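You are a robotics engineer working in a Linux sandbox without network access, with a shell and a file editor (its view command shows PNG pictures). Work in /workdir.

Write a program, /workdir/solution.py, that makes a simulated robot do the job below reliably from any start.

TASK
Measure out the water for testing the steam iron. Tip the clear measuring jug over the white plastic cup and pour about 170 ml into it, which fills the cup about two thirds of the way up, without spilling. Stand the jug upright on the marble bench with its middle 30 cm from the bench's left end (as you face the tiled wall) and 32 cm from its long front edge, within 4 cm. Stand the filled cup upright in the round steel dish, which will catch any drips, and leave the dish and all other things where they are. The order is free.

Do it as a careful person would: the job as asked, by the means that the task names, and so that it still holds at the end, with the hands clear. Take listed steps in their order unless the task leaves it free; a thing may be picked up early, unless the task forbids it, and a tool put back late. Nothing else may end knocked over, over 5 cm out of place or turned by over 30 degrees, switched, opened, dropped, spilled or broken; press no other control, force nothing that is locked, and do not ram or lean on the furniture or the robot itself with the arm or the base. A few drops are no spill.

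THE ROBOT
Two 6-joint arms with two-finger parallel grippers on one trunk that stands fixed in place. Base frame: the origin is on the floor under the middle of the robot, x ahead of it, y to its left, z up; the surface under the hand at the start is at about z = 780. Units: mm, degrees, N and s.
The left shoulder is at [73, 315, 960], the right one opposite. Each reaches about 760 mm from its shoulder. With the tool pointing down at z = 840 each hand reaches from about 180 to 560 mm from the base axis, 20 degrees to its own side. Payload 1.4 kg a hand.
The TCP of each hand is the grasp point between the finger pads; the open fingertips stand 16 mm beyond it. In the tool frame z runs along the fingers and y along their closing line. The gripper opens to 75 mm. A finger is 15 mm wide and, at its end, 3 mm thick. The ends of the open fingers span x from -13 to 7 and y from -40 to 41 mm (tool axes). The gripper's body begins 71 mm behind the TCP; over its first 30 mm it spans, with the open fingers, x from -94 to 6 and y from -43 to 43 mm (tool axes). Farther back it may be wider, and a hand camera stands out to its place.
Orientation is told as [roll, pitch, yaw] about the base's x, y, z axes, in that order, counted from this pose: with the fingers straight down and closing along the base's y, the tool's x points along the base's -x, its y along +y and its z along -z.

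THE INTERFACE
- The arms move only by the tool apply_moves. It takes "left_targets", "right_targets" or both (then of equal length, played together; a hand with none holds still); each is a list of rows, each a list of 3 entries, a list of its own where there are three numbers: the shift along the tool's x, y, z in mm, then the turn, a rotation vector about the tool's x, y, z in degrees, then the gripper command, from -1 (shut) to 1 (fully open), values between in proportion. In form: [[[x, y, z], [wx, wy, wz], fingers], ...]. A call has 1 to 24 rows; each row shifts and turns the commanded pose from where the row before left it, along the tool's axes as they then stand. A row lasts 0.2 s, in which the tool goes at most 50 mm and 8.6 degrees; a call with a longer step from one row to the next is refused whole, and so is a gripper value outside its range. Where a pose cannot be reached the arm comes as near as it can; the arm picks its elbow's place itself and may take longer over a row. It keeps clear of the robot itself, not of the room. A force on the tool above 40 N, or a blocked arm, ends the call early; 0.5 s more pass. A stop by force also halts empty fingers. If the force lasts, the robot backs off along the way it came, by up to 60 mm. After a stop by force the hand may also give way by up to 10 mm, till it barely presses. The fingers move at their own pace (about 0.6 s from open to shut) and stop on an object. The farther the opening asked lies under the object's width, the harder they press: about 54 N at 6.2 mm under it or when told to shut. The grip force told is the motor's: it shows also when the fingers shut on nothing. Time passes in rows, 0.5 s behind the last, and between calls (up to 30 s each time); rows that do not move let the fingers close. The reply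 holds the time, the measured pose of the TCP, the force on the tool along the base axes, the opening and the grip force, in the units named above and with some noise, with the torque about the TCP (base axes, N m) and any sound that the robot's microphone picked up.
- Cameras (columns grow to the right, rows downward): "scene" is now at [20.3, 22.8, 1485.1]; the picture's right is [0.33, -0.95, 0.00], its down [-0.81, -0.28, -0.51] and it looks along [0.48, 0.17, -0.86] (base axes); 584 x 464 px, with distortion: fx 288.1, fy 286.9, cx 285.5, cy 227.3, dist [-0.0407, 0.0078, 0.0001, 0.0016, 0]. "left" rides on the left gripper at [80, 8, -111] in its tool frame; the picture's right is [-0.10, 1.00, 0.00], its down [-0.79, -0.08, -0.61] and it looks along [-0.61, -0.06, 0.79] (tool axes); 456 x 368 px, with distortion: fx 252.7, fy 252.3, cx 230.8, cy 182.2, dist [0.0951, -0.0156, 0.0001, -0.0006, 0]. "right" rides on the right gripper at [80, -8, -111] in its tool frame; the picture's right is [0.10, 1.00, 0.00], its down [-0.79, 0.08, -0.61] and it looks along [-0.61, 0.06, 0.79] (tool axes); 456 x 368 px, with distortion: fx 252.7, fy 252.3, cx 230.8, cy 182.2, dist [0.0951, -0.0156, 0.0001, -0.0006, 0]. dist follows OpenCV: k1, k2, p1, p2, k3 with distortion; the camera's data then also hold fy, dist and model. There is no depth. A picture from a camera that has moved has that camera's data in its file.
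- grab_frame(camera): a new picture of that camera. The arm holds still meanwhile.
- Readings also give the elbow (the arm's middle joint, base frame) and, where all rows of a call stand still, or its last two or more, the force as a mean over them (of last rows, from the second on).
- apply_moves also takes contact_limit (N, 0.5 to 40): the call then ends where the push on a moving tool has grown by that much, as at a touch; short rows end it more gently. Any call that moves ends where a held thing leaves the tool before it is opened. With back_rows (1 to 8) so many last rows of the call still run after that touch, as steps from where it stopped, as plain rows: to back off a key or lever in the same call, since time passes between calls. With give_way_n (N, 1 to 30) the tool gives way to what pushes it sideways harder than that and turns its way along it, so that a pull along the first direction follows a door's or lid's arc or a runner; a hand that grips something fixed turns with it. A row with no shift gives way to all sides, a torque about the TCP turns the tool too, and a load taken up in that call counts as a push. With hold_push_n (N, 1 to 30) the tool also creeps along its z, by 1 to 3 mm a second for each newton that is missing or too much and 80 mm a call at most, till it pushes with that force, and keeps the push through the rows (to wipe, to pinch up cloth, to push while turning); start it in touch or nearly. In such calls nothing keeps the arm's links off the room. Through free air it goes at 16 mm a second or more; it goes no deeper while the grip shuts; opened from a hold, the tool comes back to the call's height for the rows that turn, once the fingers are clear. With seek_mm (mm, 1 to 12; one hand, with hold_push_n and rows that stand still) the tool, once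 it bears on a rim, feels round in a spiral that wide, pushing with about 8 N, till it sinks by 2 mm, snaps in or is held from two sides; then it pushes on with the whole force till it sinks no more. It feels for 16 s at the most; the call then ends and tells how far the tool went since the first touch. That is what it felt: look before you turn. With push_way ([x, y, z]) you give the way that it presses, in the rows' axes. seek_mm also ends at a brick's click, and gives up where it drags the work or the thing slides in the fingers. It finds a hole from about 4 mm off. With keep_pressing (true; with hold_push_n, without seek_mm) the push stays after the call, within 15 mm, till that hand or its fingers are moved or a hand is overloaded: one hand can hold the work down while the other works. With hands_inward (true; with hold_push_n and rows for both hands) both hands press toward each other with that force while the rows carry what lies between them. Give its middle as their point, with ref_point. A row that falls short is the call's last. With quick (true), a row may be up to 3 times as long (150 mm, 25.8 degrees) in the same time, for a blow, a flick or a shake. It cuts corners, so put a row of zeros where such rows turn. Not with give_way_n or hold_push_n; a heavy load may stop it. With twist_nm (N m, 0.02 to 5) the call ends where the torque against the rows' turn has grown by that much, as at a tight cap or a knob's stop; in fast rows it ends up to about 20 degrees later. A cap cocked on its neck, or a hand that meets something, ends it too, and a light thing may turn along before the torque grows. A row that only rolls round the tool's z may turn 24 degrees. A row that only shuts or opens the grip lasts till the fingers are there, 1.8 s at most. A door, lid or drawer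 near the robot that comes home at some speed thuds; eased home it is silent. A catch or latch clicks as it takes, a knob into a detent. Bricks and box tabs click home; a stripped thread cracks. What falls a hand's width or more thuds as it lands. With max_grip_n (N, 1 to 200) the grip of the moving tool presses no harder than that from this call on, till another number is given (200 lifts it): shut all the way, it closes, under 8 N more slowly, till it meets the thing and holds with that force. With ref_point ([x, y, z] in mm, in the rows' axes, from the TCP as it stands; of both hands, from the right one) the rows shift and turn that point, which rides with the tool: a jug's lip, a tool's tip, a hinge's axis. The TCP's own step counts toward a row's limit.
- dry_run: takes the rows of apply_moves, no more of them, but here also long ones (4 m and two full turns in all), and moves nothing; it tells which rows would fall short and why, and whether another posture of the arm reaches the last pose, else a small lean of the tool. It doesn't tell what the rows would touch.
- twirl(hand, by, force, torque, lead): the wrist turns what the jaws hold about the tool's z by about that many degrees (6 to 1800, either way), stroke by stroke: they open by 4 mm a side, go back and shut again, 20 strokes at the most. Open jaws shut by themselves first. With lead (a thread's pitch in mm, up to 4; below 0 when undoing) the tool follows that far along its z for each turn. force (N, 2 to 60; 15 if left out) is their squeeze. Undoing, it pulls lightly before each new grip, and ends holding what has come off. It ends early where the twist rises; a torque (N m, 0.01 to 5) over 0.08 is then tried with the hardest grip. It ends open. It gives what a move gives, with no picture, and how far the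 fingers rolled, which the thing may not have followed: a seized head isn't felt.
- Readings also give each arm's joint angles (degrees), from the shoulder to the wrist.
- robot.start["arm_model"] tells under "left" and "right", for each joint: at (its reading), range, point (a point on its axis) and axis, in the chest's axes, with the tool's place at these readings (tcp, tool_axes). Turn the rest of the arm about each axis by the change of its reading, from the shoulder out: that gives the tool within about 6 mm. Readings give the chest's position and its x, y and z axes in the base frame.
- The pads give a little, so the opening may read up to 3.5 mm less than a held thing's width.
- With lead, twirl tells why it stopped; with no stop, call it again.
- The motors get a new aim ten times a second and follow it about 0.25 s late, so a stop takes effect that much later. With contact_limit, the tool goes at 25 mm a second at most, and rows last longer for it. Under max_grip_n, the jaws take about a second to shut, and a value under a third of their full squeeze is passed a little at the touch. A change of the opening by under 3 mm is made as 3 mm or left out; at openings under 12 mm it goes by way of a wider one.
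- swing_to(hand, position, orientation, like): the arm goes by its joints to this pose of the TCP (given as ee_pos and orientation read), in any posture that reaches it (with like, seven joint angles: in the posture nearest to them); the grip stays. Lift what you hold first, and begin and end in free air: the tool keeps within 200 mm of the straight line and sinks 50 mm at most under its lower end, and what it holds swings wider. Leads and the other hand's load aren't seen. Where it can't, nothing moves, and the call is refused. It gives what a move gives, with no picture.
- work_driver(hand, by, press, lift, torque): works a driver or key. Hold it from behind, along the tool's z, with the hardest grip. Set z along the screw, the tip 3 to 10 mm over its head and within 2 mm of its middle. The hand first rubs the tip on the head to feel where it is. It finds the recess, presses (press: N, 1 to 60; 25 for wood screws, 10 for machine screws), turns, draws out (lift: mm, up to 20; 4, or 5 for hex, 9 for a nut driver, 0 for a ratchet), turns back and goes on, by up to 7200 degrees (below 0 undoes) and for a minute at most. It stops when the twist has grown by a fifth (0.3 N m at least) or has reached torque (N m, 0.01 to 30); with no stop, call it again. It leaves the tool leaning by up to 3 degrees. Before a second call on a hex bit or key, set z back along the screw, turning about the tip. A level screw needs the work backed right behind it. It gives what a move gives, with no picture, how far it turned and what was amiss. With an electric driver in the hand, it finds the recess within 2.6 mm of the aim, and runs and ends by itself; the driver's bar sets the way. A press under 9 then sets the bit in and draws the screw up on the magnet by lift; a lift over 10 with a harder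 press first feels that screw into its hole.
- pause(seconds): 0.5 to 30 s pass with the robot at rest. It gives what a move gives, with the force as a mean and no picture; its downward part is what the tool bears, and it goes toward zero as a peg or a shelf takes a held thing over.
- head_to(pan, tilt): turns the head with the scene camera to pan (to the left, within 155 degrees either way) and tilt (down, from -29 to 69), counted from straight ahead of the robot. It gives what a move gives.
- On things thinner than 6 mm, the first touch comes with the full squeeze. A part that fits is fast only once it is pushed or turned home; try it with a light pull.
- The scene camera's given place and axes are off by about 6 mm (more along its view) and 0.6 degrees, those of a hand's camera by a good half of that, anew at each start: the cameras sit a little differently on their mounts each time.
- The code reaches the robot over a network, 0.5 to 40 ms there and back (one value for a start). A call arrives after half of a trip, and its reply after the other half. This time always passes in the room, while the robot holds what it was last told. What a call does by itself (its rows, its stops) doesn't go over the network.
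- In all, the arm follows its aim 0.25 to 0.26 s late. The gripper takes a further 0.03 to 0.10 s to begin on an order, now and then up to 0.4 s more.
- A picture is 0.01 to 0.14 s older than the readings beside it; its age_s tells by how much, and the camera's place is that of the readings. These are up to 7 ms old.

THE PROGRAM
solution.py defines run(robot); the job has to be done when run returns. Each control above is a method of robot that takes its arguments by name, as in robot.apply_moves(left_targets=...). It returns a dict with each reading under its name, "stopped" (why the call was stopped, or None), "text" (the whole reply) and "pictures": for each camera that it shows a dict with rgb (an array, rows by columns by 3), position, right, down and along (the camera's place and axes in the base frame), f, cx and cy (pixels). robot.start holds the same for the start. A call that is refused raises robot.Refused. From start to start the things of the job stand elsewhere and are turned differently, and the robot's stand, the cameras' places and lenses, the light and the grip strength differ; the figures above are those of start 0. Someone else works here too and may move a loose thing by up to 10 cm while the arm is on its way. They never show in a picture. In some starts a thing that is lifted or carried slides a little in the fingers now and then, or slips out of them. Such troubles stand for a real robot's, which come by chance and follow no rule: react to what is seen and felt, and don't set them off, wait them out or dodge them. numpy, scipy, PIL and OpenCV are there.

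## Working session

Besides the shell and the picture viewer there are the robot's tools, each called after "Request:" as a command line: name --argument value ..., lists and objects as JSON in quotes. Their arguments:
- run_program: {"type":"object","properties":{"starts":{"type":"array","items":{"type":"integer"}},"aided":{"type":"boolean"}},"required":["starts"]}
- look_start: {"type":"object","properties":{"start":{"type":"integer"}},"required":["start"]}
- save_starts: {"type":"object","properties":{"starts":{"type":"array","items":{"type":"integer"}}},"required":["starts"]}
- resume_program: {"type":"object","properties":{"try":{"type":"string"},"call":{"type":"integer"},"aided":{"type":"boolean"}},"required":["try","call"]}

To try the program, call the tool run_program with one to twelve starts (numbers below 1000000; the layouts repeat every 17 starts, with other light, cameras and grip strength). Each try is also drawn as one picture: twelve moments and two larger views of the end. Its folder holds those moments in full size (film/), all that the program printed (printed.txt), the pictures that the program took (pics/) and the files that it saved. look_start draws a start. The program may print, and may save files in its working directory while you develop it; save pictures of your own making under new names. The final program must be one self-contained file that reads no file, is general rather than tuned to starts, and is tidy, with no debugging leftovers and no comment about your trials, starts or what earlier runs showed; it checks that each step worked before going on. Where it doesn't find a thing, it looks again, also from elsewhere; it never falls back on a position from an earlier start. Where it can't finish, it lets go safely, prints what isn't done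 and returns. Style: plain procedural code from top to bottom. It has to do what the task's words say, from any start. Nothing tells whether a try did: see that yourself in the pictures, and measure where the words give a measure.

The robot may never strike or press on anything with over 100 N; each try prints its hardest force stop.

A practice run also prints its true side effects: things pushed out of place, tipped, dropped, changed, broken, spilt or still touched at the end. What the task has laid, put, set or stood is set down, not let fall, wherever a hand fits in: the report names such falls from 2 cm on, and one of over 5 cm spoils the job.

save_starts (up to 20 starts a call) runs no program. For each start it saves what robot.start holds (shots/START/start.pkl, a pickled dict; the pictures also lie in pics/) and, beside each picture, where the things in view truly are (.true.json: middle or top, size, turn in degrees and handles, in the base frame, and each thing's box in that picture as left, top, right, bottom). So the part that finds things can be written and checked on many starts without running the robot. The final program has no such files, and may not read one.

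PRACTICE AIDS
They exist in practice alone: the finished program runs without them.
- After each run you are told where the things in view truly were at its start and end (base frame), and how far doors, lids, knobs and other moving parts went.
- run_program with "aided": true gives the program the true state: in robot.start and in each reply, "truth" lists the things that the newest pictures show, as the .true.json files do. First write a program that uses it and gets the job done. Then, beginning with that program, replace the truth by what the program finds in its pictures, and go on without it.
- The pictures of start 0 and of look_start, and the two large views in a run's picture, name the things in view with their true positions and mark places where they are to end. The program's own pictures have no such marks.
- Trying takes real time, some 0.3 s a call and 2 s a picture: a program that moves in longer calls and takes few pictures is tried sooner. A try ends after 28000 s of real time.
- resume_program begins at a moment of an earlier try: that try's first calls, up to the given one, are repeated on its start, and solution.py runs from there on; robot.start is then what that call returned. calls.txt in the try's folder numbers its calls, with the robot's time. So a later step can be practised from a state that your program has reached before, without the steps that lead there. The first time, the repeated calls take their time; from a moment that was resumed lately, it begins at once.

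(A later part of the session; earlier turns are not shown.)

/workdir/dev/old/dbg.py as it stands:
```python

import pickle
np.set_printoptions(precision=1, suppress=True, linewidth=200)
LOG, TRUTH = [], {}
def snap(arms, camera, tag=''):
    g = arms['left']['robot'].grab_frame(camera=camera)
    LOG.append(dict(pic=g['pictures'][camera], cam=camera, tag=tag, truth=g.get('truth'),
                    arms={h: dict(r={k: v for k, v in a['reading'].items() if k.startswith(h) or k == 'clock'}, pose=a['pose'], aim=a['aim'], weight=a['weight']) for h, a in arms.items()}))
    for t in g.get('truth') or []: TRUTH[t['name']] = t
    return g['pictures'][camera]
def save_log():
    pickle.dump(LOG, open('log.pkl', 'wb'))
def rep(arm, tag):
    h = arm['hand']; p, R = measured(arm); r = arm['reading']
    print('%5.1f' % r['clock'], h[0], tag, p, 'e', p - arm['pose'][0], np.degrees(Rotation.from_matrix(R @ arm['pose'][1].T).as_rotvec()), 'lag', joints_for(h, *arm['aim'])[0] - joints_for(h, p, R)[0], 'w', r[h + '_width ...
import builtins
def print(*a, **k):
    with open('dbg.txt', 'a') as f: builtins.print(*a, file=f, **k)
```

```bash
cd /workdir; ls dev; wc -l dev/*.py; cat solution.py
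```

```text
a1.py
a2.py
a3.py
a4.py
base.py
core.py
counter
dbg.py
e1.py
e10.py
e11.py
e12.py
e13.py
e14.py
e15.py
e16.py
e2.py
e3.py
e4.py
e5.py
e6.py
e7.py
e8.py
e9.py
ed.py
ex.py
fit0.py
job.py
lay.py
mk.sh
mont.py
old
oldcam.py
plan.py
plan0.py
plan1.py
plan2.py
plan3.py
plan4.py
pr.sh
rp.sh
s1.py
see.py
shape.py
shape2.py
show.sh
sv.py
vis.py
vis0.py
wl.py
    77 dev/a1.py
    82 dev/a2.py
   122 dev/a3.py
   101 dev/a4.py
    58 dev/base.py
   240 dev/core.py
    35 dev/dbg.py
    54 dev/e1.py
    37 dev/e10.py
    30 dev/e11.py
    15 dev/e12.py
    18 dev/e13.py
    28 dev/e14.py
    26 dev/e15.py
    15 dev/e16.py
    41 dev/e2.py
    23 dev/e3.py
    34 dev/e4.py
    25 dev/e5.py
    29 dev/e6.py
    39 dev/e7.py
    25 dev/e8.py
    22 dev/e9.py
     4 dev/ed.py
    70 dev/ex.py
    46 dev/fit0.py
   396 dev/job.py
     8 dev/lay.py
    31 dev/mont.py
    27 dev/oldcam.py
   296 dev/plan.py
    22 dev/plan0.py
    49 dev/plan1.py
    13 dev/plan2.py
     6 dev/plan3.py
    12 dev/plan4.py
    14 dev/s1.py
   256 dev/see.py
    42 dev/shape.py
    39 dev/shape2.py
    11 dev/sv.py
    26 dev/vis.py
    10 dev/vis0.py
    23 dev/wl.py
  2577 total
import itertools
import time

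import numpy as np
import cv2
from scipy.spatial.transform import Rotation, Slerp

UP = np.array([0.0, 0.0, 1.0])
DOWNWARD = np.diag([-1.0, 1.0, -1.0])
HANDS = ('left', 'right')
RANDOM = np.random.default_rng(0)

# The arms: link lengths (mm), joint limits (degrees), stiffness (N m / rad) and friction (degrees).
ARM_BASE = {'left': np.array([60.0, 300.0, 960.0]), 'right': np.array([60.0, -300.0, 960.0])}
SHOULDER, UPPER_ARM, FOREARM, WRIST, HAND, HAND_OFFSET, ELBOW_ZERO = 20.0, 264.0, 252.2, 74.0, 166.3, 43.8, 13.8
JOINT_LOW = np.array([-148.0, -88.0, 28.0, -88.0, -88.0, -118.0])
JOINT_HIGH = np.array([148.0, 118.0, 175.0, 88.0, 88.0, 118.0])
STIFFNESS = np.array([80.0, 80.0, 80.0, 11.5, 11.0, 11.0])
FRICTION = np.array([0.2, 0.4, 0.3, 0.3, 0.25, 0.3])
LOAD_FRICTION = 0.2
CAMERA_IN_TOOL = {'left': np.array([80.0, 8.0, -111.0]), 'right': np.array([80.0, -8.0, -111.0])}


class Trouble(Exception):
    """A step did not work."""


# ---------------------------------------------------------------- geometry

def turn(axis, degrees):
    axis = np.asarray(axis, float)
    return Rotation.from_rotvec(axis / np.linalg.norm(axis) * np.radians(degrees)).as_matrix()


def way(degrees):
    """The level unit vector with this heading."""
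    return np.array([np.cos(np.radians(degrees)), np.sin(np.radians(degrees)), 0.0])


def heading(vector):
    return float(np.degrees(np.arctan2(vector[1], vector[0])))


def wrap(degrees):
    return (degrees + 180.0) % 360.0 - 180.0


def flat(vector):
    return float(np.hypot(vector[0], vector[1]))


def tool_axes(toward, lean):
    """The tool leaning from straight down toward a heading, its camera underneath."""
    return turn(UP, toward) @ turn([0, 1, 0], -lean) @ DOWNWARD


def ease(t):
    t = np.clip(t, 0.0, 1.0)
    return t * t * (3.0 - 2.0 * t)


# ---------------------------------------------------------------- arm model

def joints_for(hand, point, axes):
    """The joint angles for a tool pose, and the room left to the nearest limit (below 0: out of reach)."""
    along, side = axes[:, 2], axes[:, 0]
    wrist = point - HAND * along - HAND_OFFSET * side - ARM_BASE[hand]
    swing = heading(wrist)
    out, across = way(swing), way(swing + 90.0)
    pitch = np.arctan2(-along[2], along @ out)
    r, z = flat(wrist) - SHOULDER - WRIST * np.cos(pitch), wrist[2] + WRIST * np.sin(pitch)
    span = np.hypot(r, z)
    d = np.clip(span, 30.0, UPPER_ARM + FOREARM - 1e-6)
    lift = np.arctan2(z, r) + np.arccos((UPPER_ARM ** 2 + d ** 2 - FOREARM ** 2) / (2 * UPPER_ARM * d))
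    bend = np.pi - np.arccos((UPPER_ARM ** 2 + FOREARM ** 2 - d ** 2) / (2 * UPPER_ARM * FOREARM))
    unrolled = -(np.sin(pitch) * out + np.cos(pitch) * UP)
    roll = np.arctan2(np.cross(unrolled, side) @ along, unrolled @ side)
    q = np.array([swing, 90.0 - np.degrees(lift), np.degrees(bend) + ELBOW_ZERO, np.degrees(pitch + lift - bend) - ELBOW_ZERO,
                  np.degrees(np.arcsin(np.clip(along @ across, -1, 1))), np.degrees(roll)])
    return q, min(np.min(q - JOINT_LOW), np.min(JOINT_HIGH - q), (UPPER_ARM + FOREARM - span) / 2.0)


def arm_chain(hand, q):
    """The tool pose at these joint angles, and a point on each joint with its axis."""
    out, across = way(q[0]), way(q[0] + 90.0)
    lift = np.radians(90.0 - q[1])
    fore = lift - np.radians(q[2] - ELBOW_ZERO)
    pitch, side_turn, roll = np.radians(q[3] + ELBOW_ZERO) - fore, np.radians(q[4]), np.radians(q[5])
    shoulder = ARM_BASE[hand] + SHOULDER * out
    elbow = shoulder + UPPER_ARM * (np.cos(lift) * out + np.sin(lift) * UP)
    cuff = elbow + FOREARM * (np.cos(fore) * out + np.sin(fore) * UP)
    forward, unrolled = np.cos(pitch) * out - np.sin(pitch) * UP, -(np.sin(pitch) * out + np.cos(pitch) * UP)
    wrist = cuff + WRIST * forward
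    along = np.cos(side_turn) * forward + np.sin(side_turn) * across
    side = np.cos(roll) * unrolled + np.sin(roll) * np.cross(along, unrolled)
    points = np.array([ARM_BASE[hand], shoulder, elbow, cuff, wrist, wrist])
    point = wrist + HAND * along + HAND_OFFSET * side
    return point, np.column_stack([side, np.cross(along, side), along]), points, np.array([UP, across, across, across, -unrolled, along])


def command_for(hand, q):
    """The tool pose to ask for at these joint angles, kept a little inside their range."""
    return arm_chain(hand, np.clip(q, JOINT_LOW + 3.0, JOINT_HIGH - 3.0))[:2]


def sag(hand, q, weight, centre):
    """How far each joint yields to a weight whose centre is given in the tool's axes."""
    point, axes, points, joint_axes = arm_chain(hand, q)
    torque = np.sum(joint_axes * np.cross(point + axes @ centre - points, -weight * UP), axis=1) / 1000.0
    return np.degrees(torque / STIFFNESS)


# ---------------------------------------------------------------- moving

def read_pose(reading, hand):
    axes = Rotation.from_euler('xyz', reading[hand + '_orientation'], degrees=True).as_matrix() @ DOWNWARD
    return np.array(reading[hand + '_ee_pos'], float), axes


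def new_arm(robot, hand):
    """What is kept about an arm: its last reading, the pose meant, the pose commanded and what it bears."""
    pose = read_pose(robot.start, hand)
    return {'robot': robot, 'hand': hand, 'reading': robot.start, 'pose': pose, 'aim': pose, 'opening': 75.0,
            'trim': np.zeros(6), 'drag': np.zeros(6), 'weight': 0.0, 'centre': np.zeros(3), 'grip': None, 'slid': False, 'side': 1, 'offset': np.zeros(3)}


def measured(arm):
    return read_pose(arm['reading'], arm['hand'])


def send(arm, aims, **options):
    """Play commanded poses, one a row. Gives the reason if the robot stopped early."""
    rows, reached = [], []
    point, axes = arm['aim']
    fingers = float(np.clip(arm['opening'] / 37.5 - 1.0, -1.0, 1.0))
    for next_point, next_axes in aims:
        shift, spin = next_point - point, Rotation.from_matrix(axes.T @ next_axes).as_rotvec()
        parts = int(max(np.linalg.norm(shift) / 48.0, np.degrees(np.linalg.norm(spin)) / 8.3)) + 1
        for _ in range(parts):
            rows.append([(axes.T @ shift / parts).tolist(), np.degrees(spin / parts).tolist(), fingers])
            point, axes = point + shift / parts, axes @ Rotation.from_rotvec(spin / parts).as_matrix()
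            reached.append((point, axes))
    for first in range(0, len(rows), 24):
        arm['reading'] = arm['robot'].apply_moves(**{arm['hand'] + '_targets': rows[first:first + 24]}, **options)
        arm['aim'] = reached[min(first + 24, len(rows)) - 1]
        if arm['reading']['stopped']:
            return arm['reading']['stopped']
    return None


def width(arm):
    return arm['reading'][arm['hand'] + '_width']


def holds(arm):
    """Whether the thing that the hand has taken is still between its fingers."""
    return arm['grip'] is not None and width(arm) > arm['grip'] / 2.0


def check(arm, stopped):
    """After a move: note if the held thing has shifted in the fingers, and report it if it is lost or the arm was stopped."""
    if arm['grip'] is not None and abs(width(arm) - arm['grip']) > 0.8 + arm['grip'] / 70.0:
        if not arm['slid']: note('WIDTH', arm['grip'], width(arm), arm['reading'][arm['hand'] + '_gripper_force'], measured(arm)[0] - arm['pose'][0])  #dbg
        arm['slid'] = True
    lost = arm['grip'] is not None and not holds(arm)
    if lost:
        arm['grip'], arm['weight'], arm['trim'] = None, 0.0, np.zeros(6)
    if stopped:
        q = joints_for(arm['hand'], *measured(arm))[0]
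        arm['aim'] = arm_chain(arm['hand'], q - sag(arm['hand'], q, arm['weight'], arm['centre']))[:2]
    if lost or stopped:
        arm['pose'] = measured(arm)
        raise Trouble('the %s hand %s' % (arm['hand'], 'lost its hold' if lost else 'was stopped: ' + stopped))


def follow(arm, poses, learn=True):
    """Lead the tool through poses, one a row, allowing for sag and friction."""
    hand = arm['hand']
    last = joints_for(hand, *measured(arm))[0]
    drag, aims = np.zeros(6), []
    for pose in poses:
        q = joints_for(hand, *pose)[0]
        moving = np.abs(q - last) > 0.12
        drag[moving], last[moving] = np.sign(q - last)[moving], q[moving]
        yields = sag(hand, q, arm['weight'], arm['centre'])
        rest = q - yields + arm['trim']
        aims.append(command_for(hand, rest + drag * (FRICTION + LOAD_FRICTION * np.abs(yields))))
    arm['pose'] = poses[-1]
    check(arm, send(arm, aims + [aims[-1], command_for(hand, rest)]))
    if learn and np.abs(joints_for(hand, *measured(arm))[0] - joints_for(hand, *command_for(hand, q))[0]).max() > 3.0:
        note('ANCHOR', hand, joints_for(hand, *measured(arm))[0] - q)  #dbg
        bear(arm, poses[-1], False)
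    elif learn:
        arm['trim'] = np.clip(arm['trim'] + 0.7 * np.abs(drag) * (q - joints_for(hand, *measured(arm))[0]), -3.0, 3.0)


def bear(arm, pose, learn=True):
    """Swing the arm by its joints to a pose near by, allowing for sag and friction; this suits a heavy load."""
    hand = arm['hand']
    q = joints_for(hand, *pose)[0]
    step = q - joints_for(hand, *arm['pose'])[0]
    arm['drag'] = np.where(np.abs(step) > 0.12, np.sign(step), arm['drag'])
    yields = sag(hand, q, arm['weight'], arm['centre'])
    slack = 0.4 * (FRICTION + LOAD_FRICTION * np.abs(yields))
    aim = command_for(hand, q - yields + arm['trim'] + arm['drag'] * slack)
    arm['reading'] = arm['robot'].swing_to(hand=hand, position=aim[0].tolist(), like=arm['reading'][hand + '_joint angles'],
                                           orientation=Rotation.from_matrix(aim[1] @ DOWNWARD).as_euler('xyz', degrees=True).tolist())
    arm['pose'], arm['aim'] = pose, aim
    check(arm, arm['reading']['stopped'])
    if learn:
        miss = q - joints_for(hand, *measured(arm))[0]
        arm['trim'] = np.clip(arm['trim'] + 0.5 * (miss - np.clip(miss, -slack, slack)), -4.0, 4.0)


def line(start, end, speed=25.0, spin=5.0):
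    """Poses on a straight line, eased at both ends; speed and spin are a row's mean step."""
    rotvec = Rotation.from_matrix(start[1].T @ end[1]).as_rotvec()
    count = int(max(np.linalg.norm(end[0] - start[0]) / speed, np.degrees(np.linalg.norm(rotvec)) / spin)) + 1
    return [(start[0] + t * (end[0] - start[0]), start[1] @ Rotation.from_rotvec(t * rotvec).as_matrix())
< truncated lines 340-723 >
...(eye) - half, heading(eye) + half, int(half / 5.0))] + flanks(CUP_FOOT, CUP_TOP, CUP_HEIGHT - 3.0, eye, 10)


def dish_outline(eye):
    return [circle(DISH_TOP - 1.0, DISH_HEIGHT - 3.5), circle(63.5, DISH_FLOOR, heading(eye) + 80.0, heading(eye) + 280.0, 20)]


def body_outline(eye):
    return [circle(JUG_TOP, LIP[2], count=60)] + flanks(JUG_FOOT, JUG_TOP, LIP[2], eye, 16)


def water_outline(eye, level):
    """The edge of the water in the upright jug; from below, the water itself bends the far half out of place."""
    half = 180.0 if eye[2] > level else 72.0
    return [circle(jug_radius(level) - JUG_WALL, level, heading(eye) - half, heading(eye) + half, int(half / 5.0))]


def jug_outline(eye):
    spout = SPOUT_REACH * np.exp(-(np.linspace(-180.0, 180.0, 61) / SPOUT_WIDTH) ** 2)
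    centre = np.insert(HANDLE_LINE, 1, 0.0, axis=1)
    along = np.gradient(centre, axis=0)
    outward, normal = [v / np.linalg.norm(v, axis=1, keepdims=True) for v in (np.cross(along, [0.0, 1.0, 0.0]), np.cross(along, eye - centre))]
    offset = (HANDLE_ROUND * normal + (HANDLE_THICK - HANDLE_ROUND) * np.sign(np.sum(normal * outward, axis=1, keepdims=True)) * outward
              + (HANDLE_WIDE - HANDLE_ROUND) * np.sign(normal * [0.0, 1.0, 0.0]))
    floor = [circle(JUG_FOOT - 2.4, JUG_FLOOR, heading(eye) - 70.0, heading(eye) + 70.0, 12)] if eye[2] < USUAL_LEVEL else []
    return [circle(JUG_TOP + spout, LIP[2], -180.0, 180.0, 60), centre + offset, centre - offset] + body_outline(eye)[1:] + floor


def agreement(picture, pieces, sharpness):
    """How well placed pieces of outline lie along the picture's edges, from -1 to 1, and the share of them that is in view."""
    ends = project(picture, pieces)
    dx, dy = np.moveaxis(ends[..., 1, :] - ends[..., 0, :], -1, 0)
    edges = sample(picture['edges'][sharpness], (ends[..., 0, :] + ends[..., 1, :]) / 2.0)
    along = (edges[..., 0] * (dx * dx - dy * dy) + edges[..., 1] * 2.0 * dx * dy) / (dx * dx + dy * dy + 1e-9)
    return along.mean(axis=1), edges[..., 2].mean(axis=1)


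def fit(picture, outline, foot, axes, spread, level=None, rounds=18, count=240):
    """The pose near the given one at which an outline lies best on the picture's edges, found by narrowing random tries.

    spread holds what may be expected of the shifts (mm) and turns (degrees) in the base frame, and of the jug's water level.
    """
    random, middle = RANDOM, np.array([0.0, 0.0, 60.0])
    mean, scatter = np.zeros(7), np.eye(7)
    for step in range(rounds + 1):
        tries = np.vstack([mean, random.multivariate_normal(mean, scatter, count * (step < rounds))])
        changes = tries * spread
        turned = Rotation.from_rotvec(changes[:, 3:6], degrees=True).as_matrix() @ axes
        feet = foot + axes @ middle + changes[:, :3] - turned @ middle
        eye = (picture['position'] - feet[0]) @ turned[0]
        water = water_outline(eye, level) if level else []
        pieces = pieces_of(outline(eye) + water)
        pieces = (pieces.reshape(-1, 3) @ turned.transpose(0, 2, 1) + feet[:, None]).reshape(len(feet), -1, 2, 3)
        if level:
            pieces[:, 1 - len(water[0]):] += (turned[:, :, 2] * changes[:, 6:])[:, None, None]
        scores, shown = agreement(picture, pieces, min(3 * step // rounds, 2))
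        best = tries[np.argsort(0.002 * np.sum(tries ** 2, axis=1) - scores)[:count // 8]]
        mean, scatter = best.mean(axis=0), 0.3 * scatter + 0.7 * (best - mean).T @ (best - mean) / len(best)
    return {'foot': feet[0], 'axes': turned[0], 'level': level and level + changes[0, 6], 'score': scores[0] / max(shown[0], 0.55)}


def best_of(fits):
    return max(fits, key=lambda found: found['score'])


def search(picture, outline, foot, axes, spread, level=None, rounds=21, count=400):
    """The best fit of a thing in a hand's picture when the camera may point some degrees away from where it is read to."""
    camera = picture['position']
    sight, eye = foot + 60.0 * UP - camera, (camera - foot) @ axes
    across = way(heading(sight) + 90.0)
    angles = np.array(list(itertools.product(np.arange(-11.0, 11.1, 0.8), repeat=2)))
    turns = Rotation.from_rotvec(angles @ [across, np.cross(sight, across) / np.linalg.norm(sight)], degrees=True).as_matrix()
    pieces = pieces_of(outline(eye) + (water_outline(eye, level) if level else [])) @ axes.T + foot - camera
    scores = agreement(picture, pieces @ turns.transpose(0, 2, 1)[:, None] + camera, 0)[0]
    fits = [fit(picture, outline, foot, axes, spread, level, rounds, count)]
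    for _ in range(3):
        best = np.argmax(scores)
        fits.append(fit(picture, outline, camera + turns[best] @ (foot - camera), turns[best] @ axes, np.multiply(spread, 0.7), level, rounds, count))
        scores[np.linalg.norm(angles - angles[best], axis=1) < 2.5] = -1.0
    note('[%s]' % ' '.join('%.2f' % f['score'] for f in fits), end=' ')  #dbg
    return best_of(fits)


def fit_handle(picture, body):
    """The fit of the whole jug, from a fit of its round body and a search for its handle and spout."""
    turns = [body['axes'] @ turn(UP, angle) for angle in range(0, 360, 3)]
    pieces = [pieces_of(jug_outline((picture['position'] - body['foot']) @ axes)) @ axes.T + body['foot'] for axes in turns]
    scores = agreement(picture, np.array(pieces), 1)[0]
    peaks = [k for k in np.argsort(-scores) if scores[k] >= max(scores[k - 1], scores[(k + 1) % len(scores)])]
    return best_of([fit(picture, jug_outline, body['foot'], turns[k], [3, 3, 3, 1.5, 1.5, 3, 2], body['level'], 12, 160) for k in peaks[:3]])


def hand_picture(arm):
    """A picture of the hand's camera. Open fingers tell where the camera truly sits; the gripper's own edges are blotted out."""
    hand = arm['hand']
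    reply = arm['robot'].grab_frame(camera=hand)
    return hand_view(reply['pictures'][hand], read_pose(arm['reading'], hand), arm['reading'][hand + '_width'])


def hand_view(picture, pose, width):
    picture = study(picture)
    fingers = [(FINGER + [0.0, width / 2.0, 0.0]) * [1.0, side, 1.0] for side in (1.0, -1.0)]
    if width > 30.0:
        edges = [np.linspace(finger[k], finger[k + 1], 9) for finger in fingers for k in (0, 1, 3)]
        found = fit(picture, lambda eye: edges, *pose, [2.5, 2.5, 2.5, 0, 0, 0, 0], None, 12, 160)
        if found['score'] > 0.45:
            picture['position'] = picture['position'] + pose[0] - found['foot']
    free = np.ones(picture['light'].shape, np.float32)
    for corners in fingers + [GRIPPER_BODY]:
        cv2.fillConvexPoly(free, cv2.convexHull(project(picture, pose[0] + corners @ pose[1].T).astype(np.int32)), 0.0)
    picture['edges'] = [edges * cv2.erode(free, np.ones((7, 7)))[..., None] for edges in picture['edges']]
    return picture


def find_bench(picture):
    """The bench's front left corner, where two long edges of the light top meet, the heading of its depth and the jug's goal; empty if unsure."""
    cell, half = 5.0, 260
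    x, y = np.meshgrid(*[cell * np.arange(-half, half + 1)] * 2, indexing='ij')
    plan = sample(picture['light'], project(picture, np.dstack([x, y, np.full(x.shape, BENCH_Z)])), np.nan)
    brightest, best, bench = np.nanpercentile(plan, 95), 0.5, {}
    for depth in np.arange(-80.0, 80.1, 1.0):
        turned = cv2.warpAffine(plan, cv2.getRotationMatrix2D((half, half), -depth, 1.0), plan.shape, borderValue=np.nan)
        light = np.clip((turned - brightest + 1.1) / 0.4, 0.0, 1.0)
        front = np.clip((np.roll(turned, -1, 0) - np.roll(turned, 1, 0)) / 0.25, -1.0, 1.0) * np.roll(light, -2, 0)
        end = np.clip((np.roll(turned, 1, 1) - np.roll(turned, -1, 1)) / 0.25, -1.0, 1.0) * np.roll(light, 2, 1)
        front = cv2.blur(np.nan_to_num(front), (160, 1), anchor=(159, 0), borderType=cv2.BORDER_CONSTANT)
        end = cv2.blur(np.nan_to_num(end), (1, 140), anchor=(0, 0), borderType=cv2.BORDER_CONSTANT)
        scores = (np.maximum(front, 0.0) * np.maximum(end, 0.0))[half:]
        ahead, aside = np.unravel_index(np.argmax(scores), scores.shape)
        if scores[ahead, aside] > best:
            best, corner = scores[ahead, aside], cell * (ahead * way(depth) + (aside - half) * way(depth + 90.0)) + BENCH_Z * UP
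            bench = {'corner': corner, 'depth': depth, 'goal': corner + GOAL_FROM_FRONT * way(depth) + GOAL_FROM_END * way(depth - 90.0)}
    return bench


def likeness(picture, name, feet, turned, level):
    """From 0 to 1: whether the jug's water, the inside of the cup or the wall of the dish is as dark and tinted as it should be."""
    part, beside, light, teal = {
        'jug': (circle(40.0, level), circle(72.0, level), -0.27, 0.04),
        'cup': (circle(34.0, 78.0, 130.0, 230.0), np.vstack([circle(48.0, CUP_HEIGHT, 70.0, 290.0), circle(42.0, 0.0, -110.0, 110.0)]), -0.27, -0.06),
        'dish': (circle(69.0, 26.0, 100.0, 260.0), circle(50.0, DISH_FLOOR), -0.8, -0.08)}[name]
    part, beside = [project(picture, ring[::2] @ turned.transpose(0, 2, 1) + feet[:, None]) for ring in (part, beside)]
    shares = [(np.median(sample(picture[kind], part), axis=1) - np.percentile(sample(picture[kind], beside), rank, axis=1)) / usual
              for kind, rank, usual in (('light', 70, light), ('teal', 50, teal))]
    return np.prod(np.interp(shares, [0.0, 0.5, 1.8, 2.6], [0.0, 1.0, 1.0, 0.0]), axis=0)


def scan(picture, name, places, level):
    """The best fit of the jug, the cup or the dish standing at one of these places; None if it isn't seen there."""
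    outline, water, enough = {'jug': (body_outline, level, 0.35), 'cup': (cup_outline, None, 0.36), 'dish': (dish_outline, None, 0.5)}[name]
    eyes = picture['position'] - places
    turned = Rotation.from_euler('z', np.arctan2(eyes[:, 1], eyes[:, 0])[:, None]).as_matrix()
    alike = likeness(picture, name, places, turned, level)
    kept = np.argsort(-alike)[:1500]
    pieces = pieces_of(outline(np.array([np.median(np.hypot(eyes[kept, 0], eyes[kept, 1])), 0.0, eyes[0, 2]])))
    scores = alike[kept] * agreement(picture, pieces @ turned[kept].transpose(0, 2, 1)[:, None] + places[kept, None, None], 1)[0]
    fits = []
    for _ in range(3):
        best = kept[np.argmax(scores)]
        found = fit(picture, outline, places[best], turned[best], [5, 5, 1.5, 0, 0, 0, 8], water, 9, 120)
        fits.append(dict(found, score=found['score'] * likeness(picture, name, found['foot'][None], turned[best][None], level)[0]))
        scores[np.linalg.norm(places[kept] - places[best], axis=1) < 25.0] = -1.0
    return best_of(fits) if best_of(fits)['score'] > enough else None


def in_place(picture, name, place, level):
    """The fit of a thing where it was last known to stand, though it is partly hidden or looks odd there; None if it isn't there."""
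    outline, water, spread, enough = {'jug': (body_outline, level, 6, 0.45), 'cup': (cup_outline, None, 6, 0.45), 'dish': (dish_outline, None, 2, 0.25)}[name]
    found = fit(picture, outline, place, np.eye(3), [spread, spread, 0, 0, 0, 0, 4], water)
    return found if found['score'] > enough and flat(found['foot'] - place) < 4.0 * spread else None


def cup_inside(height):
    return CUP_FOOT - 1.5 + (CUP_TOP - CUP_FOOT) * height / CUP_HEIGHT


def waterline(picture, cup):
    """The height of the water in the cup, where its far wall turns darker and more teal; 0 if none shows."""
    eye = (picture['position'] - cup['foot']) @ cup['axes']
    angles, heights = np.radians(heading(eye) + np.arange(110.0, 251.0, 2.5))[:, None], np.arange(0.0, 95.0, 0.5)
    wall = np.dstack([cup_inside(heights) * np.cos(angles), cup_inside(heights) * np.sin(angles), heights + 0.0 * angles])
    at_rim = wall + (eye - wall) * ((CUP_HEIGHT - heights) / (eye[2] - heights))[:, None]
    shown = cv2.erode(np.uint8(np.hypot(at_rim[..., 0], at_rim[..., 1]) < CUP_TOP - 2.5), np.ones((1, 13))) * (heights > 14.0)
    pixels = project(picture, wall @ cup['axes'].T + cup['foot'])
    kernel = np.concatenate([np.ones(8), [0.0], -np.ones(8)])[None] / 8.0
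    teal, light = [np.sum(np.tanh(cv2.filter2D(sample(picture[kind], pixels), -1, kernel) / usual) * shown, axis=0)
                   / np.maximum(shown.sum(axis=0), 15) for kind, usual in (('teal', 0.04), ('light', -0.1))]
    steps = np.sqrt(np.maximum(teal, 0.0) * np.maximum(light, 0.0))
    note('wl %.2f' % steps.max(), end=' ')  #dbg
    return float(heights[np.argmax(steps)]) if steps.max() > 0.38 else 0.0


import pickle, builtins, sys, traceback
np.set_printoptions(precision=1, suppress=True, linewidth=200)
LOG, TRUTH, LAST = [], {}, {}
NAMES = {'jug': 'measuring jug', 'cup': 'plastic cup', 'dish': 'steel parts dish'}
class spy:
    def __init__(s, robot):
        s.r = robot; LAST.update(robot.start)
    def __getattr__(s, name):
        f = getattr(s.r, name)
        if name in ('start', 'Refused'): return f
        def g(**k):
            r = f(**k)
            if name == 'grab_frame':
                cam = k['camera']; st = [x.name for x in traceback.extract_stack()]
                LOG.append(dict(pic=r['pictures'][cam], cam=cam, tag=' '.join(n for n in st if n in ('survey', 'serve_jug', 'serve_cup', 'close_in', 'pour')), truth=r.get('truth'),
                                arms={h: dict(r={k: v for k, v in LAST.items() if k.startswith(h) or k == 'clock'}) for h in HANDS}))
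                for t in r.get('truth') or []: TRUTH[t['name']] = t
            else:
                LAST.update(r)
                with open('replies.txt', 'a') as f2: builtins.print(name, {a: b for a, b in k.items() if 'targets' not in a and a != 'like'}, [x.name for x in traceback.extract_stack()][-5:-1], r['text'].replace('\n', ' | '), file=f2)
                if r.get('stopped'): note('STOP', name, r['stopped'])
            return r
        return g
def finish():
    pickle.dump(LOG, open('log.pkl', 'wb'))
def rv(A, B): return Rotation.from_matrix(A @ B.T).as_rotvec(degrees=True)
def rep(arm, tag):
    h = arm['hand']; p, R = measured(arm); r = arm['reading']
    note('%5.1f' % r['clock'], h[0], tag, p, 'e', p - arm['pose'][0], rv(R, arm['pose'][1]), 'trim', arm['trim'], 'w', r[h + '_width'])
def note(*a, off=None, **k):
    with open('dbg.txt', 'a') as f: builtins.print(*[str(x).replace('array', '').replace('np.float64', '').replace('np.float32', '') if not isinstance(x, float) else '%.2f' % x for x in a], file=f, **k)
def print(*a):
    note('#%d' % len(LOG), *a); builtins.print(*a)
def run(robot):
    r = new_arm(robot, 'right'); r['opening'] = 0.0
    p, R = r['pose']
    follow(r, line(r['pose'], (p + 90 * UP, R), 15.0))
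    q = joints_for('right', *r['pose'])[0]
    s = -1 if q[5] > 0 else 1
    q2 = q.copy(); q2[5] = s * 115.0
    follow(r, [arm_chain('right', q + t * (q2 - q))[:2] for t in np.linspace(0, 1, 40)], False)
    robot.pause(seconds=12)
    g = robot.grab_frame(camera='right')
    builtins.print([(t['name'], t.get('tilt')) for t in g['truth'] if 'cup' in t['name']], q)
```

```bash
cd /workdir/dev; cat core.py; cat mk.sh; cat dbg.py
```

```text
import itertools
import time

import numpy as np
import cv2
from scipy.spatial.transform import Rotation, Slerp

UP = np.array([0.0, 0.0, 1.0])
DOWNWARD = np.diag([-1.0, 1.0, -1.0])
HANDS = ('left', 'right')
RANDOM = np.random.default_rng(0)

# The arms: link lengths (mm), joint limits (degrees), stiffness (N m / rad) and friction (degrees).
ARM_BASE = {'left': np.array([60.0, 300.0, 960.0]), 'right': np.array([60.0, -300.0, 960.0])}
SHOULDER, UPPER_ARM, FOREARM, WRIST, HAND, HAND_OFFSET, ELBOW_ZERO = 20.0, 264.0, 252.2, 74.0, 166.3, 43.8, 13.8
JOINT_LOW = np.array([-148.0, -88.0, 28.0, -88.0, -88.0, -118.0])
JOINT_HIGH = np.array([148.0, 118.0, 175.0, 88.0, 88.0, 118.0])
STIFFNESS = np.array([80.0, 80.0, 80.0, 11.5, 11.0, 11.0])
FRICTION = np.array([0.2, 0.4, 0.3, 0.3, 0.25, 0.3])
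LOAD_FRICTION = 0.2
CAMERA_IN_TOOL = {'left': np.array([80.0, 8.0, -111.0]), 'right': np.array([80.0, -8.0, -111.0])}


class Trouble(Exception):
    """A step did not work."""


# ---------------------------------------------------------------- geometry

def turn(axis, degrees):
    axis = np.asarray(axis, float)
    return Rotation.from_rotvec(axis / np.linalg.norm(axis) * np.radians(degrees)).as_matrix()


def way(degrees):
    """The level unit vector with this heading."""
    return np.array([np.cos(np.radians(degrees)), np.sin(np.radians(degrees)), 0.0])


def heading(vector):
    return float(np.degrees(np.arctan2(vector[1], vector[0])))


def wrap(degrees):
    return (degrees + 180.0) % 360.0 - 180.0


def flat(vector):
    return float(np.hypot(vector[0], vector[1]))


def tool_axes(toward, lean):
    """The tool leaning from straight down toward a heading, its camera underneath."""
    return turn(UP, toward) @ turn([0, 1, 0], -lean) @ DOWNWARD


def ease(t):
    t = np.clip(t, 0.0, 1.0)
    return t * t * (3.0 - 2.0 * t)


# ---------------------------------------------------------------- arm model

def joints_for(hand, point, axes):
    """The joint angles for a tool pose, and the room left to the nearest limit (below 0: out of reach)."""
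    along, side = axes[:, 2], axes[:, 0]
    wrist = point - HAND * along - HAND_OFFSET * side - ARM_BASE[hand]
    swing = heading(wrist)
    out, across = way(swing), way(swing + 90.0)
    pitch = np.arctan2(-along[2], along @ out)
    r, z = flat(wrist) - SHOULDER - WRIST * np.cos(pitch), wrist[2] + WRIST * np.sin(pitch)
    span = np.hypot(r, z)
    d = np.clip(span, 30.0, UPPER_ARM + FOREARM - 1e-6)
    lift = np.arctan2(z, r) + np.arccos((UPPER_ARM ** 2 + d ** 2 - FOREARM ** 2) / (2 * UPPER_ARM * d))
    bend = np.pi - np.arccos((UPPER_ARM ** 2 + FOREARM ** 2 - d ** 2) / (2 * UPPER_ARM * FOREARM))
    unrolled = -(np.sin(pitch) * out + np.cos(pitch) * UP)
    roll = np.arctan2(np.cross(unrolled, side) @ along, unrolled @ side)
    q = np.array([swing, 90.0 - np.degrees(lift), np.degrees(bend) + ELBOW_ZERO, np.degrees(pitch + lift - bend) - ELBOW_ZERO,
                  np.degrees(np.arcsin(np.clip(along @ across, -1, 1))), np.degrees(roll)])
    return q, min(np.min(q - JOINT_LOW), np.min(JOINT_HIGH - q), (UPPER_ARM + FOREARM - span) / 2.0)


def arm_chain(hand, q):
    """The tool pose at these joint angles, and a point on each joint with its axis."""
    out, across = way(q[0]), way(q[0] + 90.0)
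    lift = np.radians(90.0 - q[1])
    fore = lift - np.radians(q[2] - ELBOW_ZERO)
    pitch, side_turn, roll = np.radians(q[3] + ELBOW_ZERO) - fore, np.radians(q[4]), np.radians(q[5])
    shoulder = ARM_BASE[hand] + SHOULDER * out
    elbow = shoulder + UPPER_ARM * (np.cos(lift) * out + np.sin(lift) * UP)
    cuff = elbow + FOREARM * (np.cos(fore) * out + np.sin(fore) * UP)
    forward, unrolled = np.cos(pitch) * out - np.sin(pitch) * UP, -(np.sin(pitch) * out + np.cos(pitch) * UP)
    wrist = cuff + WRIST * forward
    along = np.cos(side_turn) * forward + np.sin(side_turn) * across
    side = np.cos(roll) * unrolled + np.sin(roll) * np.cross(along, unrolled)
    points = np.array([ARM_BASE[hand], shoulder, elbow, cuff, wrist, wrist])
    point = wrist + HAND * along + HAND_OFFSET * side
    return point, np.column_stack([side, np.cross(along, side), along]), points, np.array([UP, across, across, across, -unrolled, along])


def command_for(hand, q):
    """The tool pose to ask for at these joint angles, kept a little inside their range."""
    return arm_chain(hand, np.clip(q, JOINT_LOW + 3.0, JOINT_HIGH - 3.0))[:2]


def sag(hand, q, weight, centre):
    """How far each joint yields to a weight whose centre is given in the tool's axes."""
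    point, axes, points, joint_axes = arm_chain(hand, q)
    torque = np.sum(joint_axes * np.cross(point + axes @ centre - points, -weight * UP), axis=1) / 1000.0
    return np.degrees(torque / STIFFNESS)


# ---------------------------------------------------------------- moving

def read_pose(reading, hand):
    axes = Rotation.from_euler('xyz', reading[hand + '_orientation'], degrees=True).as_matrix() @ DOWNWARD
    return np.array(reading[hand + '_ee_pos'], float), axes


def new_arm(robot, hand):
    """What is kept about an arm: its last reading, the pose meant, the pose commanded and what it bears."""
    pose = read_pose(robot.start, hand)
    return {'robot': robot, 'hand': hand, 'reading': robot.start, 'pose': pose, 'aim': pose, 'opening': 75.0,
            'trim': np.zeros(6), 'drag': np.zeros(6), 'weight': 0.0, 'centre': np.zeros(3), 'grip': None, 'slid': False, 'side': 1, 'offset': np.zeros(3)}


def measured(arm):
    return read_pose(arm['reading'], arm['hand'])


def send(arm, aims, **options):
    """Play commanded poses, one a row. Gives the reason if the robot stopped early."""
    rows, reached = [], []
    point, axes = arm['aim']
    fingers = float(np.clip(arm['opening'] / 37.5 - 1.0, -1.0, 1.0))
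    for next_point, next_axes in aims:
        shift, spin = next_point - point, Rotation.from_matrix(axes.T @ next_axes).as_rotvec()
        parts = int(max(np.linalg.norm(shift) / 48.0, np.degrees(np.linalg.norm(spin)) / 8.3)) + 1
        for _ in range(parts):
            rows.append([(axes.T @ shift / parts).tolist(), np.degrees(spin / parts).tolist(), fingers])
            point, axes = point + shift / parts, axes @ Rotation.from_rotvec(spin / parts).as_matrix()
            reached.append((point, axes))
    for first in range(0, len(rows), 24):
        arm['reading'] = arm['robot'].apply_moves(**{arm['hand'] + '_targets': rows[first:first + 24]}, **options)
        arm['aim'] = reached[min(first + 24, len(rows)) - 1]
        if arm['reading']['stopped']:
            return arm['reading']['stopped']
    return None


def width(arm):
    return arm['reading'][arm['hand'] + '_width']


def holds(arm):
    """Whether the thing that the hand has taken is still between its fingers."""
    return arm['grip'] is not None and width(arm) > arm['grip'] / 2.0


def check(arm, stopped):
    """After a move: note if the held thing has shifted in the fingers, and report it if it is lost or the arm was stopped."""
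    if arm['grip'] is not None and abs(width(arm) - arm['grip']) > 0.8 + arm['grip'] / 70.0:
        if not arm['slid']: note('WIDTH', arm['grip'], width(arm), arm['reading'][arm['hand'] + '_gripper_force'], measured(arm)[0] - arm['pose'][0])  #dbg
        arm['slid'] = True
    lost = arm['grip'] is not None and not holds(arm)
    if lost:
        arm['grip'], arm['weight'], arm['trim'] = None, 0.0, np.zeros(6)
    if stopped:
        q = joints_for(arm['hand'], *measured(arm))[0]
        arm['aim'] = arm_chain(arm['hand'], q - sag(arm['hand'], q, arm['weight'], arm['centre']))[:2]
    if lost or stopped:
        arm['pose'] = measured(arm)
        raise Trouble('the %s hand %s' % (arm['hand'], 'lost its hold' if lost else 'was stopped: ' + stopped))


def follow(arm, poses, learn=True):
    """Lead the tool through poses, one a row, allowing for sag and friction."""
    hand = arm['hand']
    last = joints_for(hand, *measured(arm))[0]
    drag, aims = np.zeros(6), []
    for pose in poses:
        q = joints_for(hand, *pose)[0]
        moving = np.abs(q - last) > 0.12
        drag[moving], last[moving] = np.sign(q - last)[moving], q[moving]
        yields = sag(hand, q, arm['weight'], arm['centre'])
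        rest = q - yields + arm['trim']
        aims.append(command_for(hand, rest + drag * (FRICTION + LOAD_FRICTION * np.abs(yields))))
    arm['pose'] = poses[-1]
    check(arm, send(arm, aims + [aims[-1], command_for(hand, rest)]))
    if learn and np.abs(joints_for(hand, *measured(arm))[0] - joints_for(hand, *command_for(hand, q))[0]).max() > 3.0:
        note('ANCHOR', hand, joints_for(hand, *measured(arm))[0] - q)  #dbg
        bear(arm, poses[-1], False)
    elif learn:
        arm['trim'] = np.clip(arm['trim'] + 0.7 * np.abs(drag) * (q - joints_for(hand, *measured(arm))[0]), -3.0, 3.0)


def bear(arm, pose, learn=True):
    """Swing the arm by its joints to a pose near by, allowing for sag and friction; this suits a heavy load."""
    hand = arm['hand']
    q = joints_for(hand, *pose)[0]
    step = q - joints_for(hand, *arm['pose'])[0]
    arm['drag'] = np.where(np.abs(step) > 0.12, np.sign(step), arm['drag'])
    yields = sag(hand, q, arm['weight'], arm['centre'])
    slack = 0.4 * (FRICTION + LOAD_FRICTION * np.abs(yields))
    aim = command_for(hand, q - yields + arm['trim'] + arm['drag'] * slack)
    arm['reading'] = arm['robot'].swing_to(hand=hand, position=aim[0].tolist(), like=arm['reading'][hand + '_joint angles'],
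                                           orientation=Rotation.from_matrix(aim[1] @ DOWNWARD).as_euler('xyz', degrees=True).tolist())
    arm['pose'], arm['aim'] = pose, aim
    check(arm, arm['reading']['stopped'])
    if learn:
        miss = q - joints_for(hand, *measured(arm))[0]
        arm['trim'] = np.clip(arm['trim'] + 0.5 * (miss - np.clip(miss, -slack, slack)), -4.0, 4.0)


def line(start, end, speed=25.0, spin=5.0):
    """Poses on a straight line, eased at both ends; speed and spin are a row's mean step."""
    rotvec = Rotation.from_matrix(start[1].T @ end[1]).as_rotvec()
    count = int(max(np.linalg.norm(end[0] - start[0]) / speed, np.degrees(np.linalg.norm(rotvec)) / spin)) + 1
    return [(start[0] + t * (end[0] - start[0]), start[1] @ Rotation.from_rotvec(t * rotvec).as_matrix())
            for t in ease(np.arange(1, count + 1) / count)]


def arc(hand, start, end):
    """Poses on the way that the joints take when they all turn evenly."""
    first, last = joints_for(hand, *start)[0], joints_for(hand, *end)[0]
    count = int(np.abs(last - first).max() / 4.5) + 1
    return [arm_chain(hand, first + t * (last - first))[:2] for t in ease(np.arange(1, count + 1) / count)]


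def glide(arm, pose, speed):
    """Go straight to a pose, and correct until the readings agree with it."""
    follow(arm, line(arm['pose'], pose, speed))
    for _ in range(3):
        if np.linalg.norm(measured(arm)[0] - pose[0]) > 2.0:
            follow(arm, [pose])


def set_fingers(arm, opening, **options):
    arm['opening'] = opening
    send(arm, [arm['aim']] * 5, **options)
#!/bin/bash
# mk.sh [final]
cd /workdir/dev
if [ "$1" = final ]; then cat head.py core.py plan.py see.py job.py | grep -v '#dbg$' > ../solution.py
else cat core.py plan.py see.py dbg.py job.py > ../solution.py; fi
python -m py_compile ../solution.py && wc -l ../solution.py


import pickle, builtins, sys, traceback
np.set_printoptions(precision=1, suppress=True, linewidth=200)
LOG, TRUTH, LAST = [], {}, {}
NAMES = {'jug': 'measuring jug', 'cup': 'plastic cup', 'dish': 'steel parts dish'}
class spy:
    def __init__(s, robot):
        s.r = robot; LAST.update(robot.start)
    def __getattr__(s, name):
        f = getattr(s.r, name)
        if name in ('start', 'Refused'): return f
        def g(**k):
            r = f(**k)
            if name == 'grab_frame':
                cam = k['camera']; st = [x.name for x in traceback.extract_stack()]
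                LOG.append(dict(pic=r['pictures'][cam], cam=cam, tag=' '.join(n for n in st if n in ('survey', 'serve_jug', 'serve_cup', 'close_in', 'pour')), truth=r.get('truth'),
                                arms={h: dict(r={k: v for k, v in LAST.items() if k.startswith(h) or k == 'clock'}) for h in HANDS}))
                for t in r.get('truth') or []: TRUTH[t['name']] = t
            else:
                LAST.update(r)
                with open('replies.txt', 'a') as f2: builtins.print(name, {a: b for a, b in k.items() if 'targets' not in a and a != 'like'}, [x.name for x in traceback.extract_stack()][-5:-1], r['text'].replace('\n', ' | '), file=f2)
                if r.get('stopped'): note('STOP', name, r['stopped'])
            return r
        return g
def finish():
    pickle.dump(LOG, open('log.pkl', 'wb'))
def rv(A, B): return Rotation.from_matrix(A @ B.T).as_rotvec(degrees=True)
def rep(arm, tag):
    h = arm['hand']; p, R = measured(arm); r = arm['reading']
    note('%5.1f' % r['clock'], h[0], tag, p, 'e', p - arm['pose'][0], rv(R, arm['pose'][1]), 'trim', arm['trim'], 'w', r[h + '_width'])
def note(*a, off=None, **k):
    with open('dbg.txt', 'a') as f: builtins.print(*[str(x).replace('array', '').replace('np.float64', '').replace('np.float32', '') if not isinstance(x, float) else '%.2f' % x for x in a], file=f, **k)
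def print(*a):
    note('#%d' % len(LOG), *a); builtins.print(*a)
```

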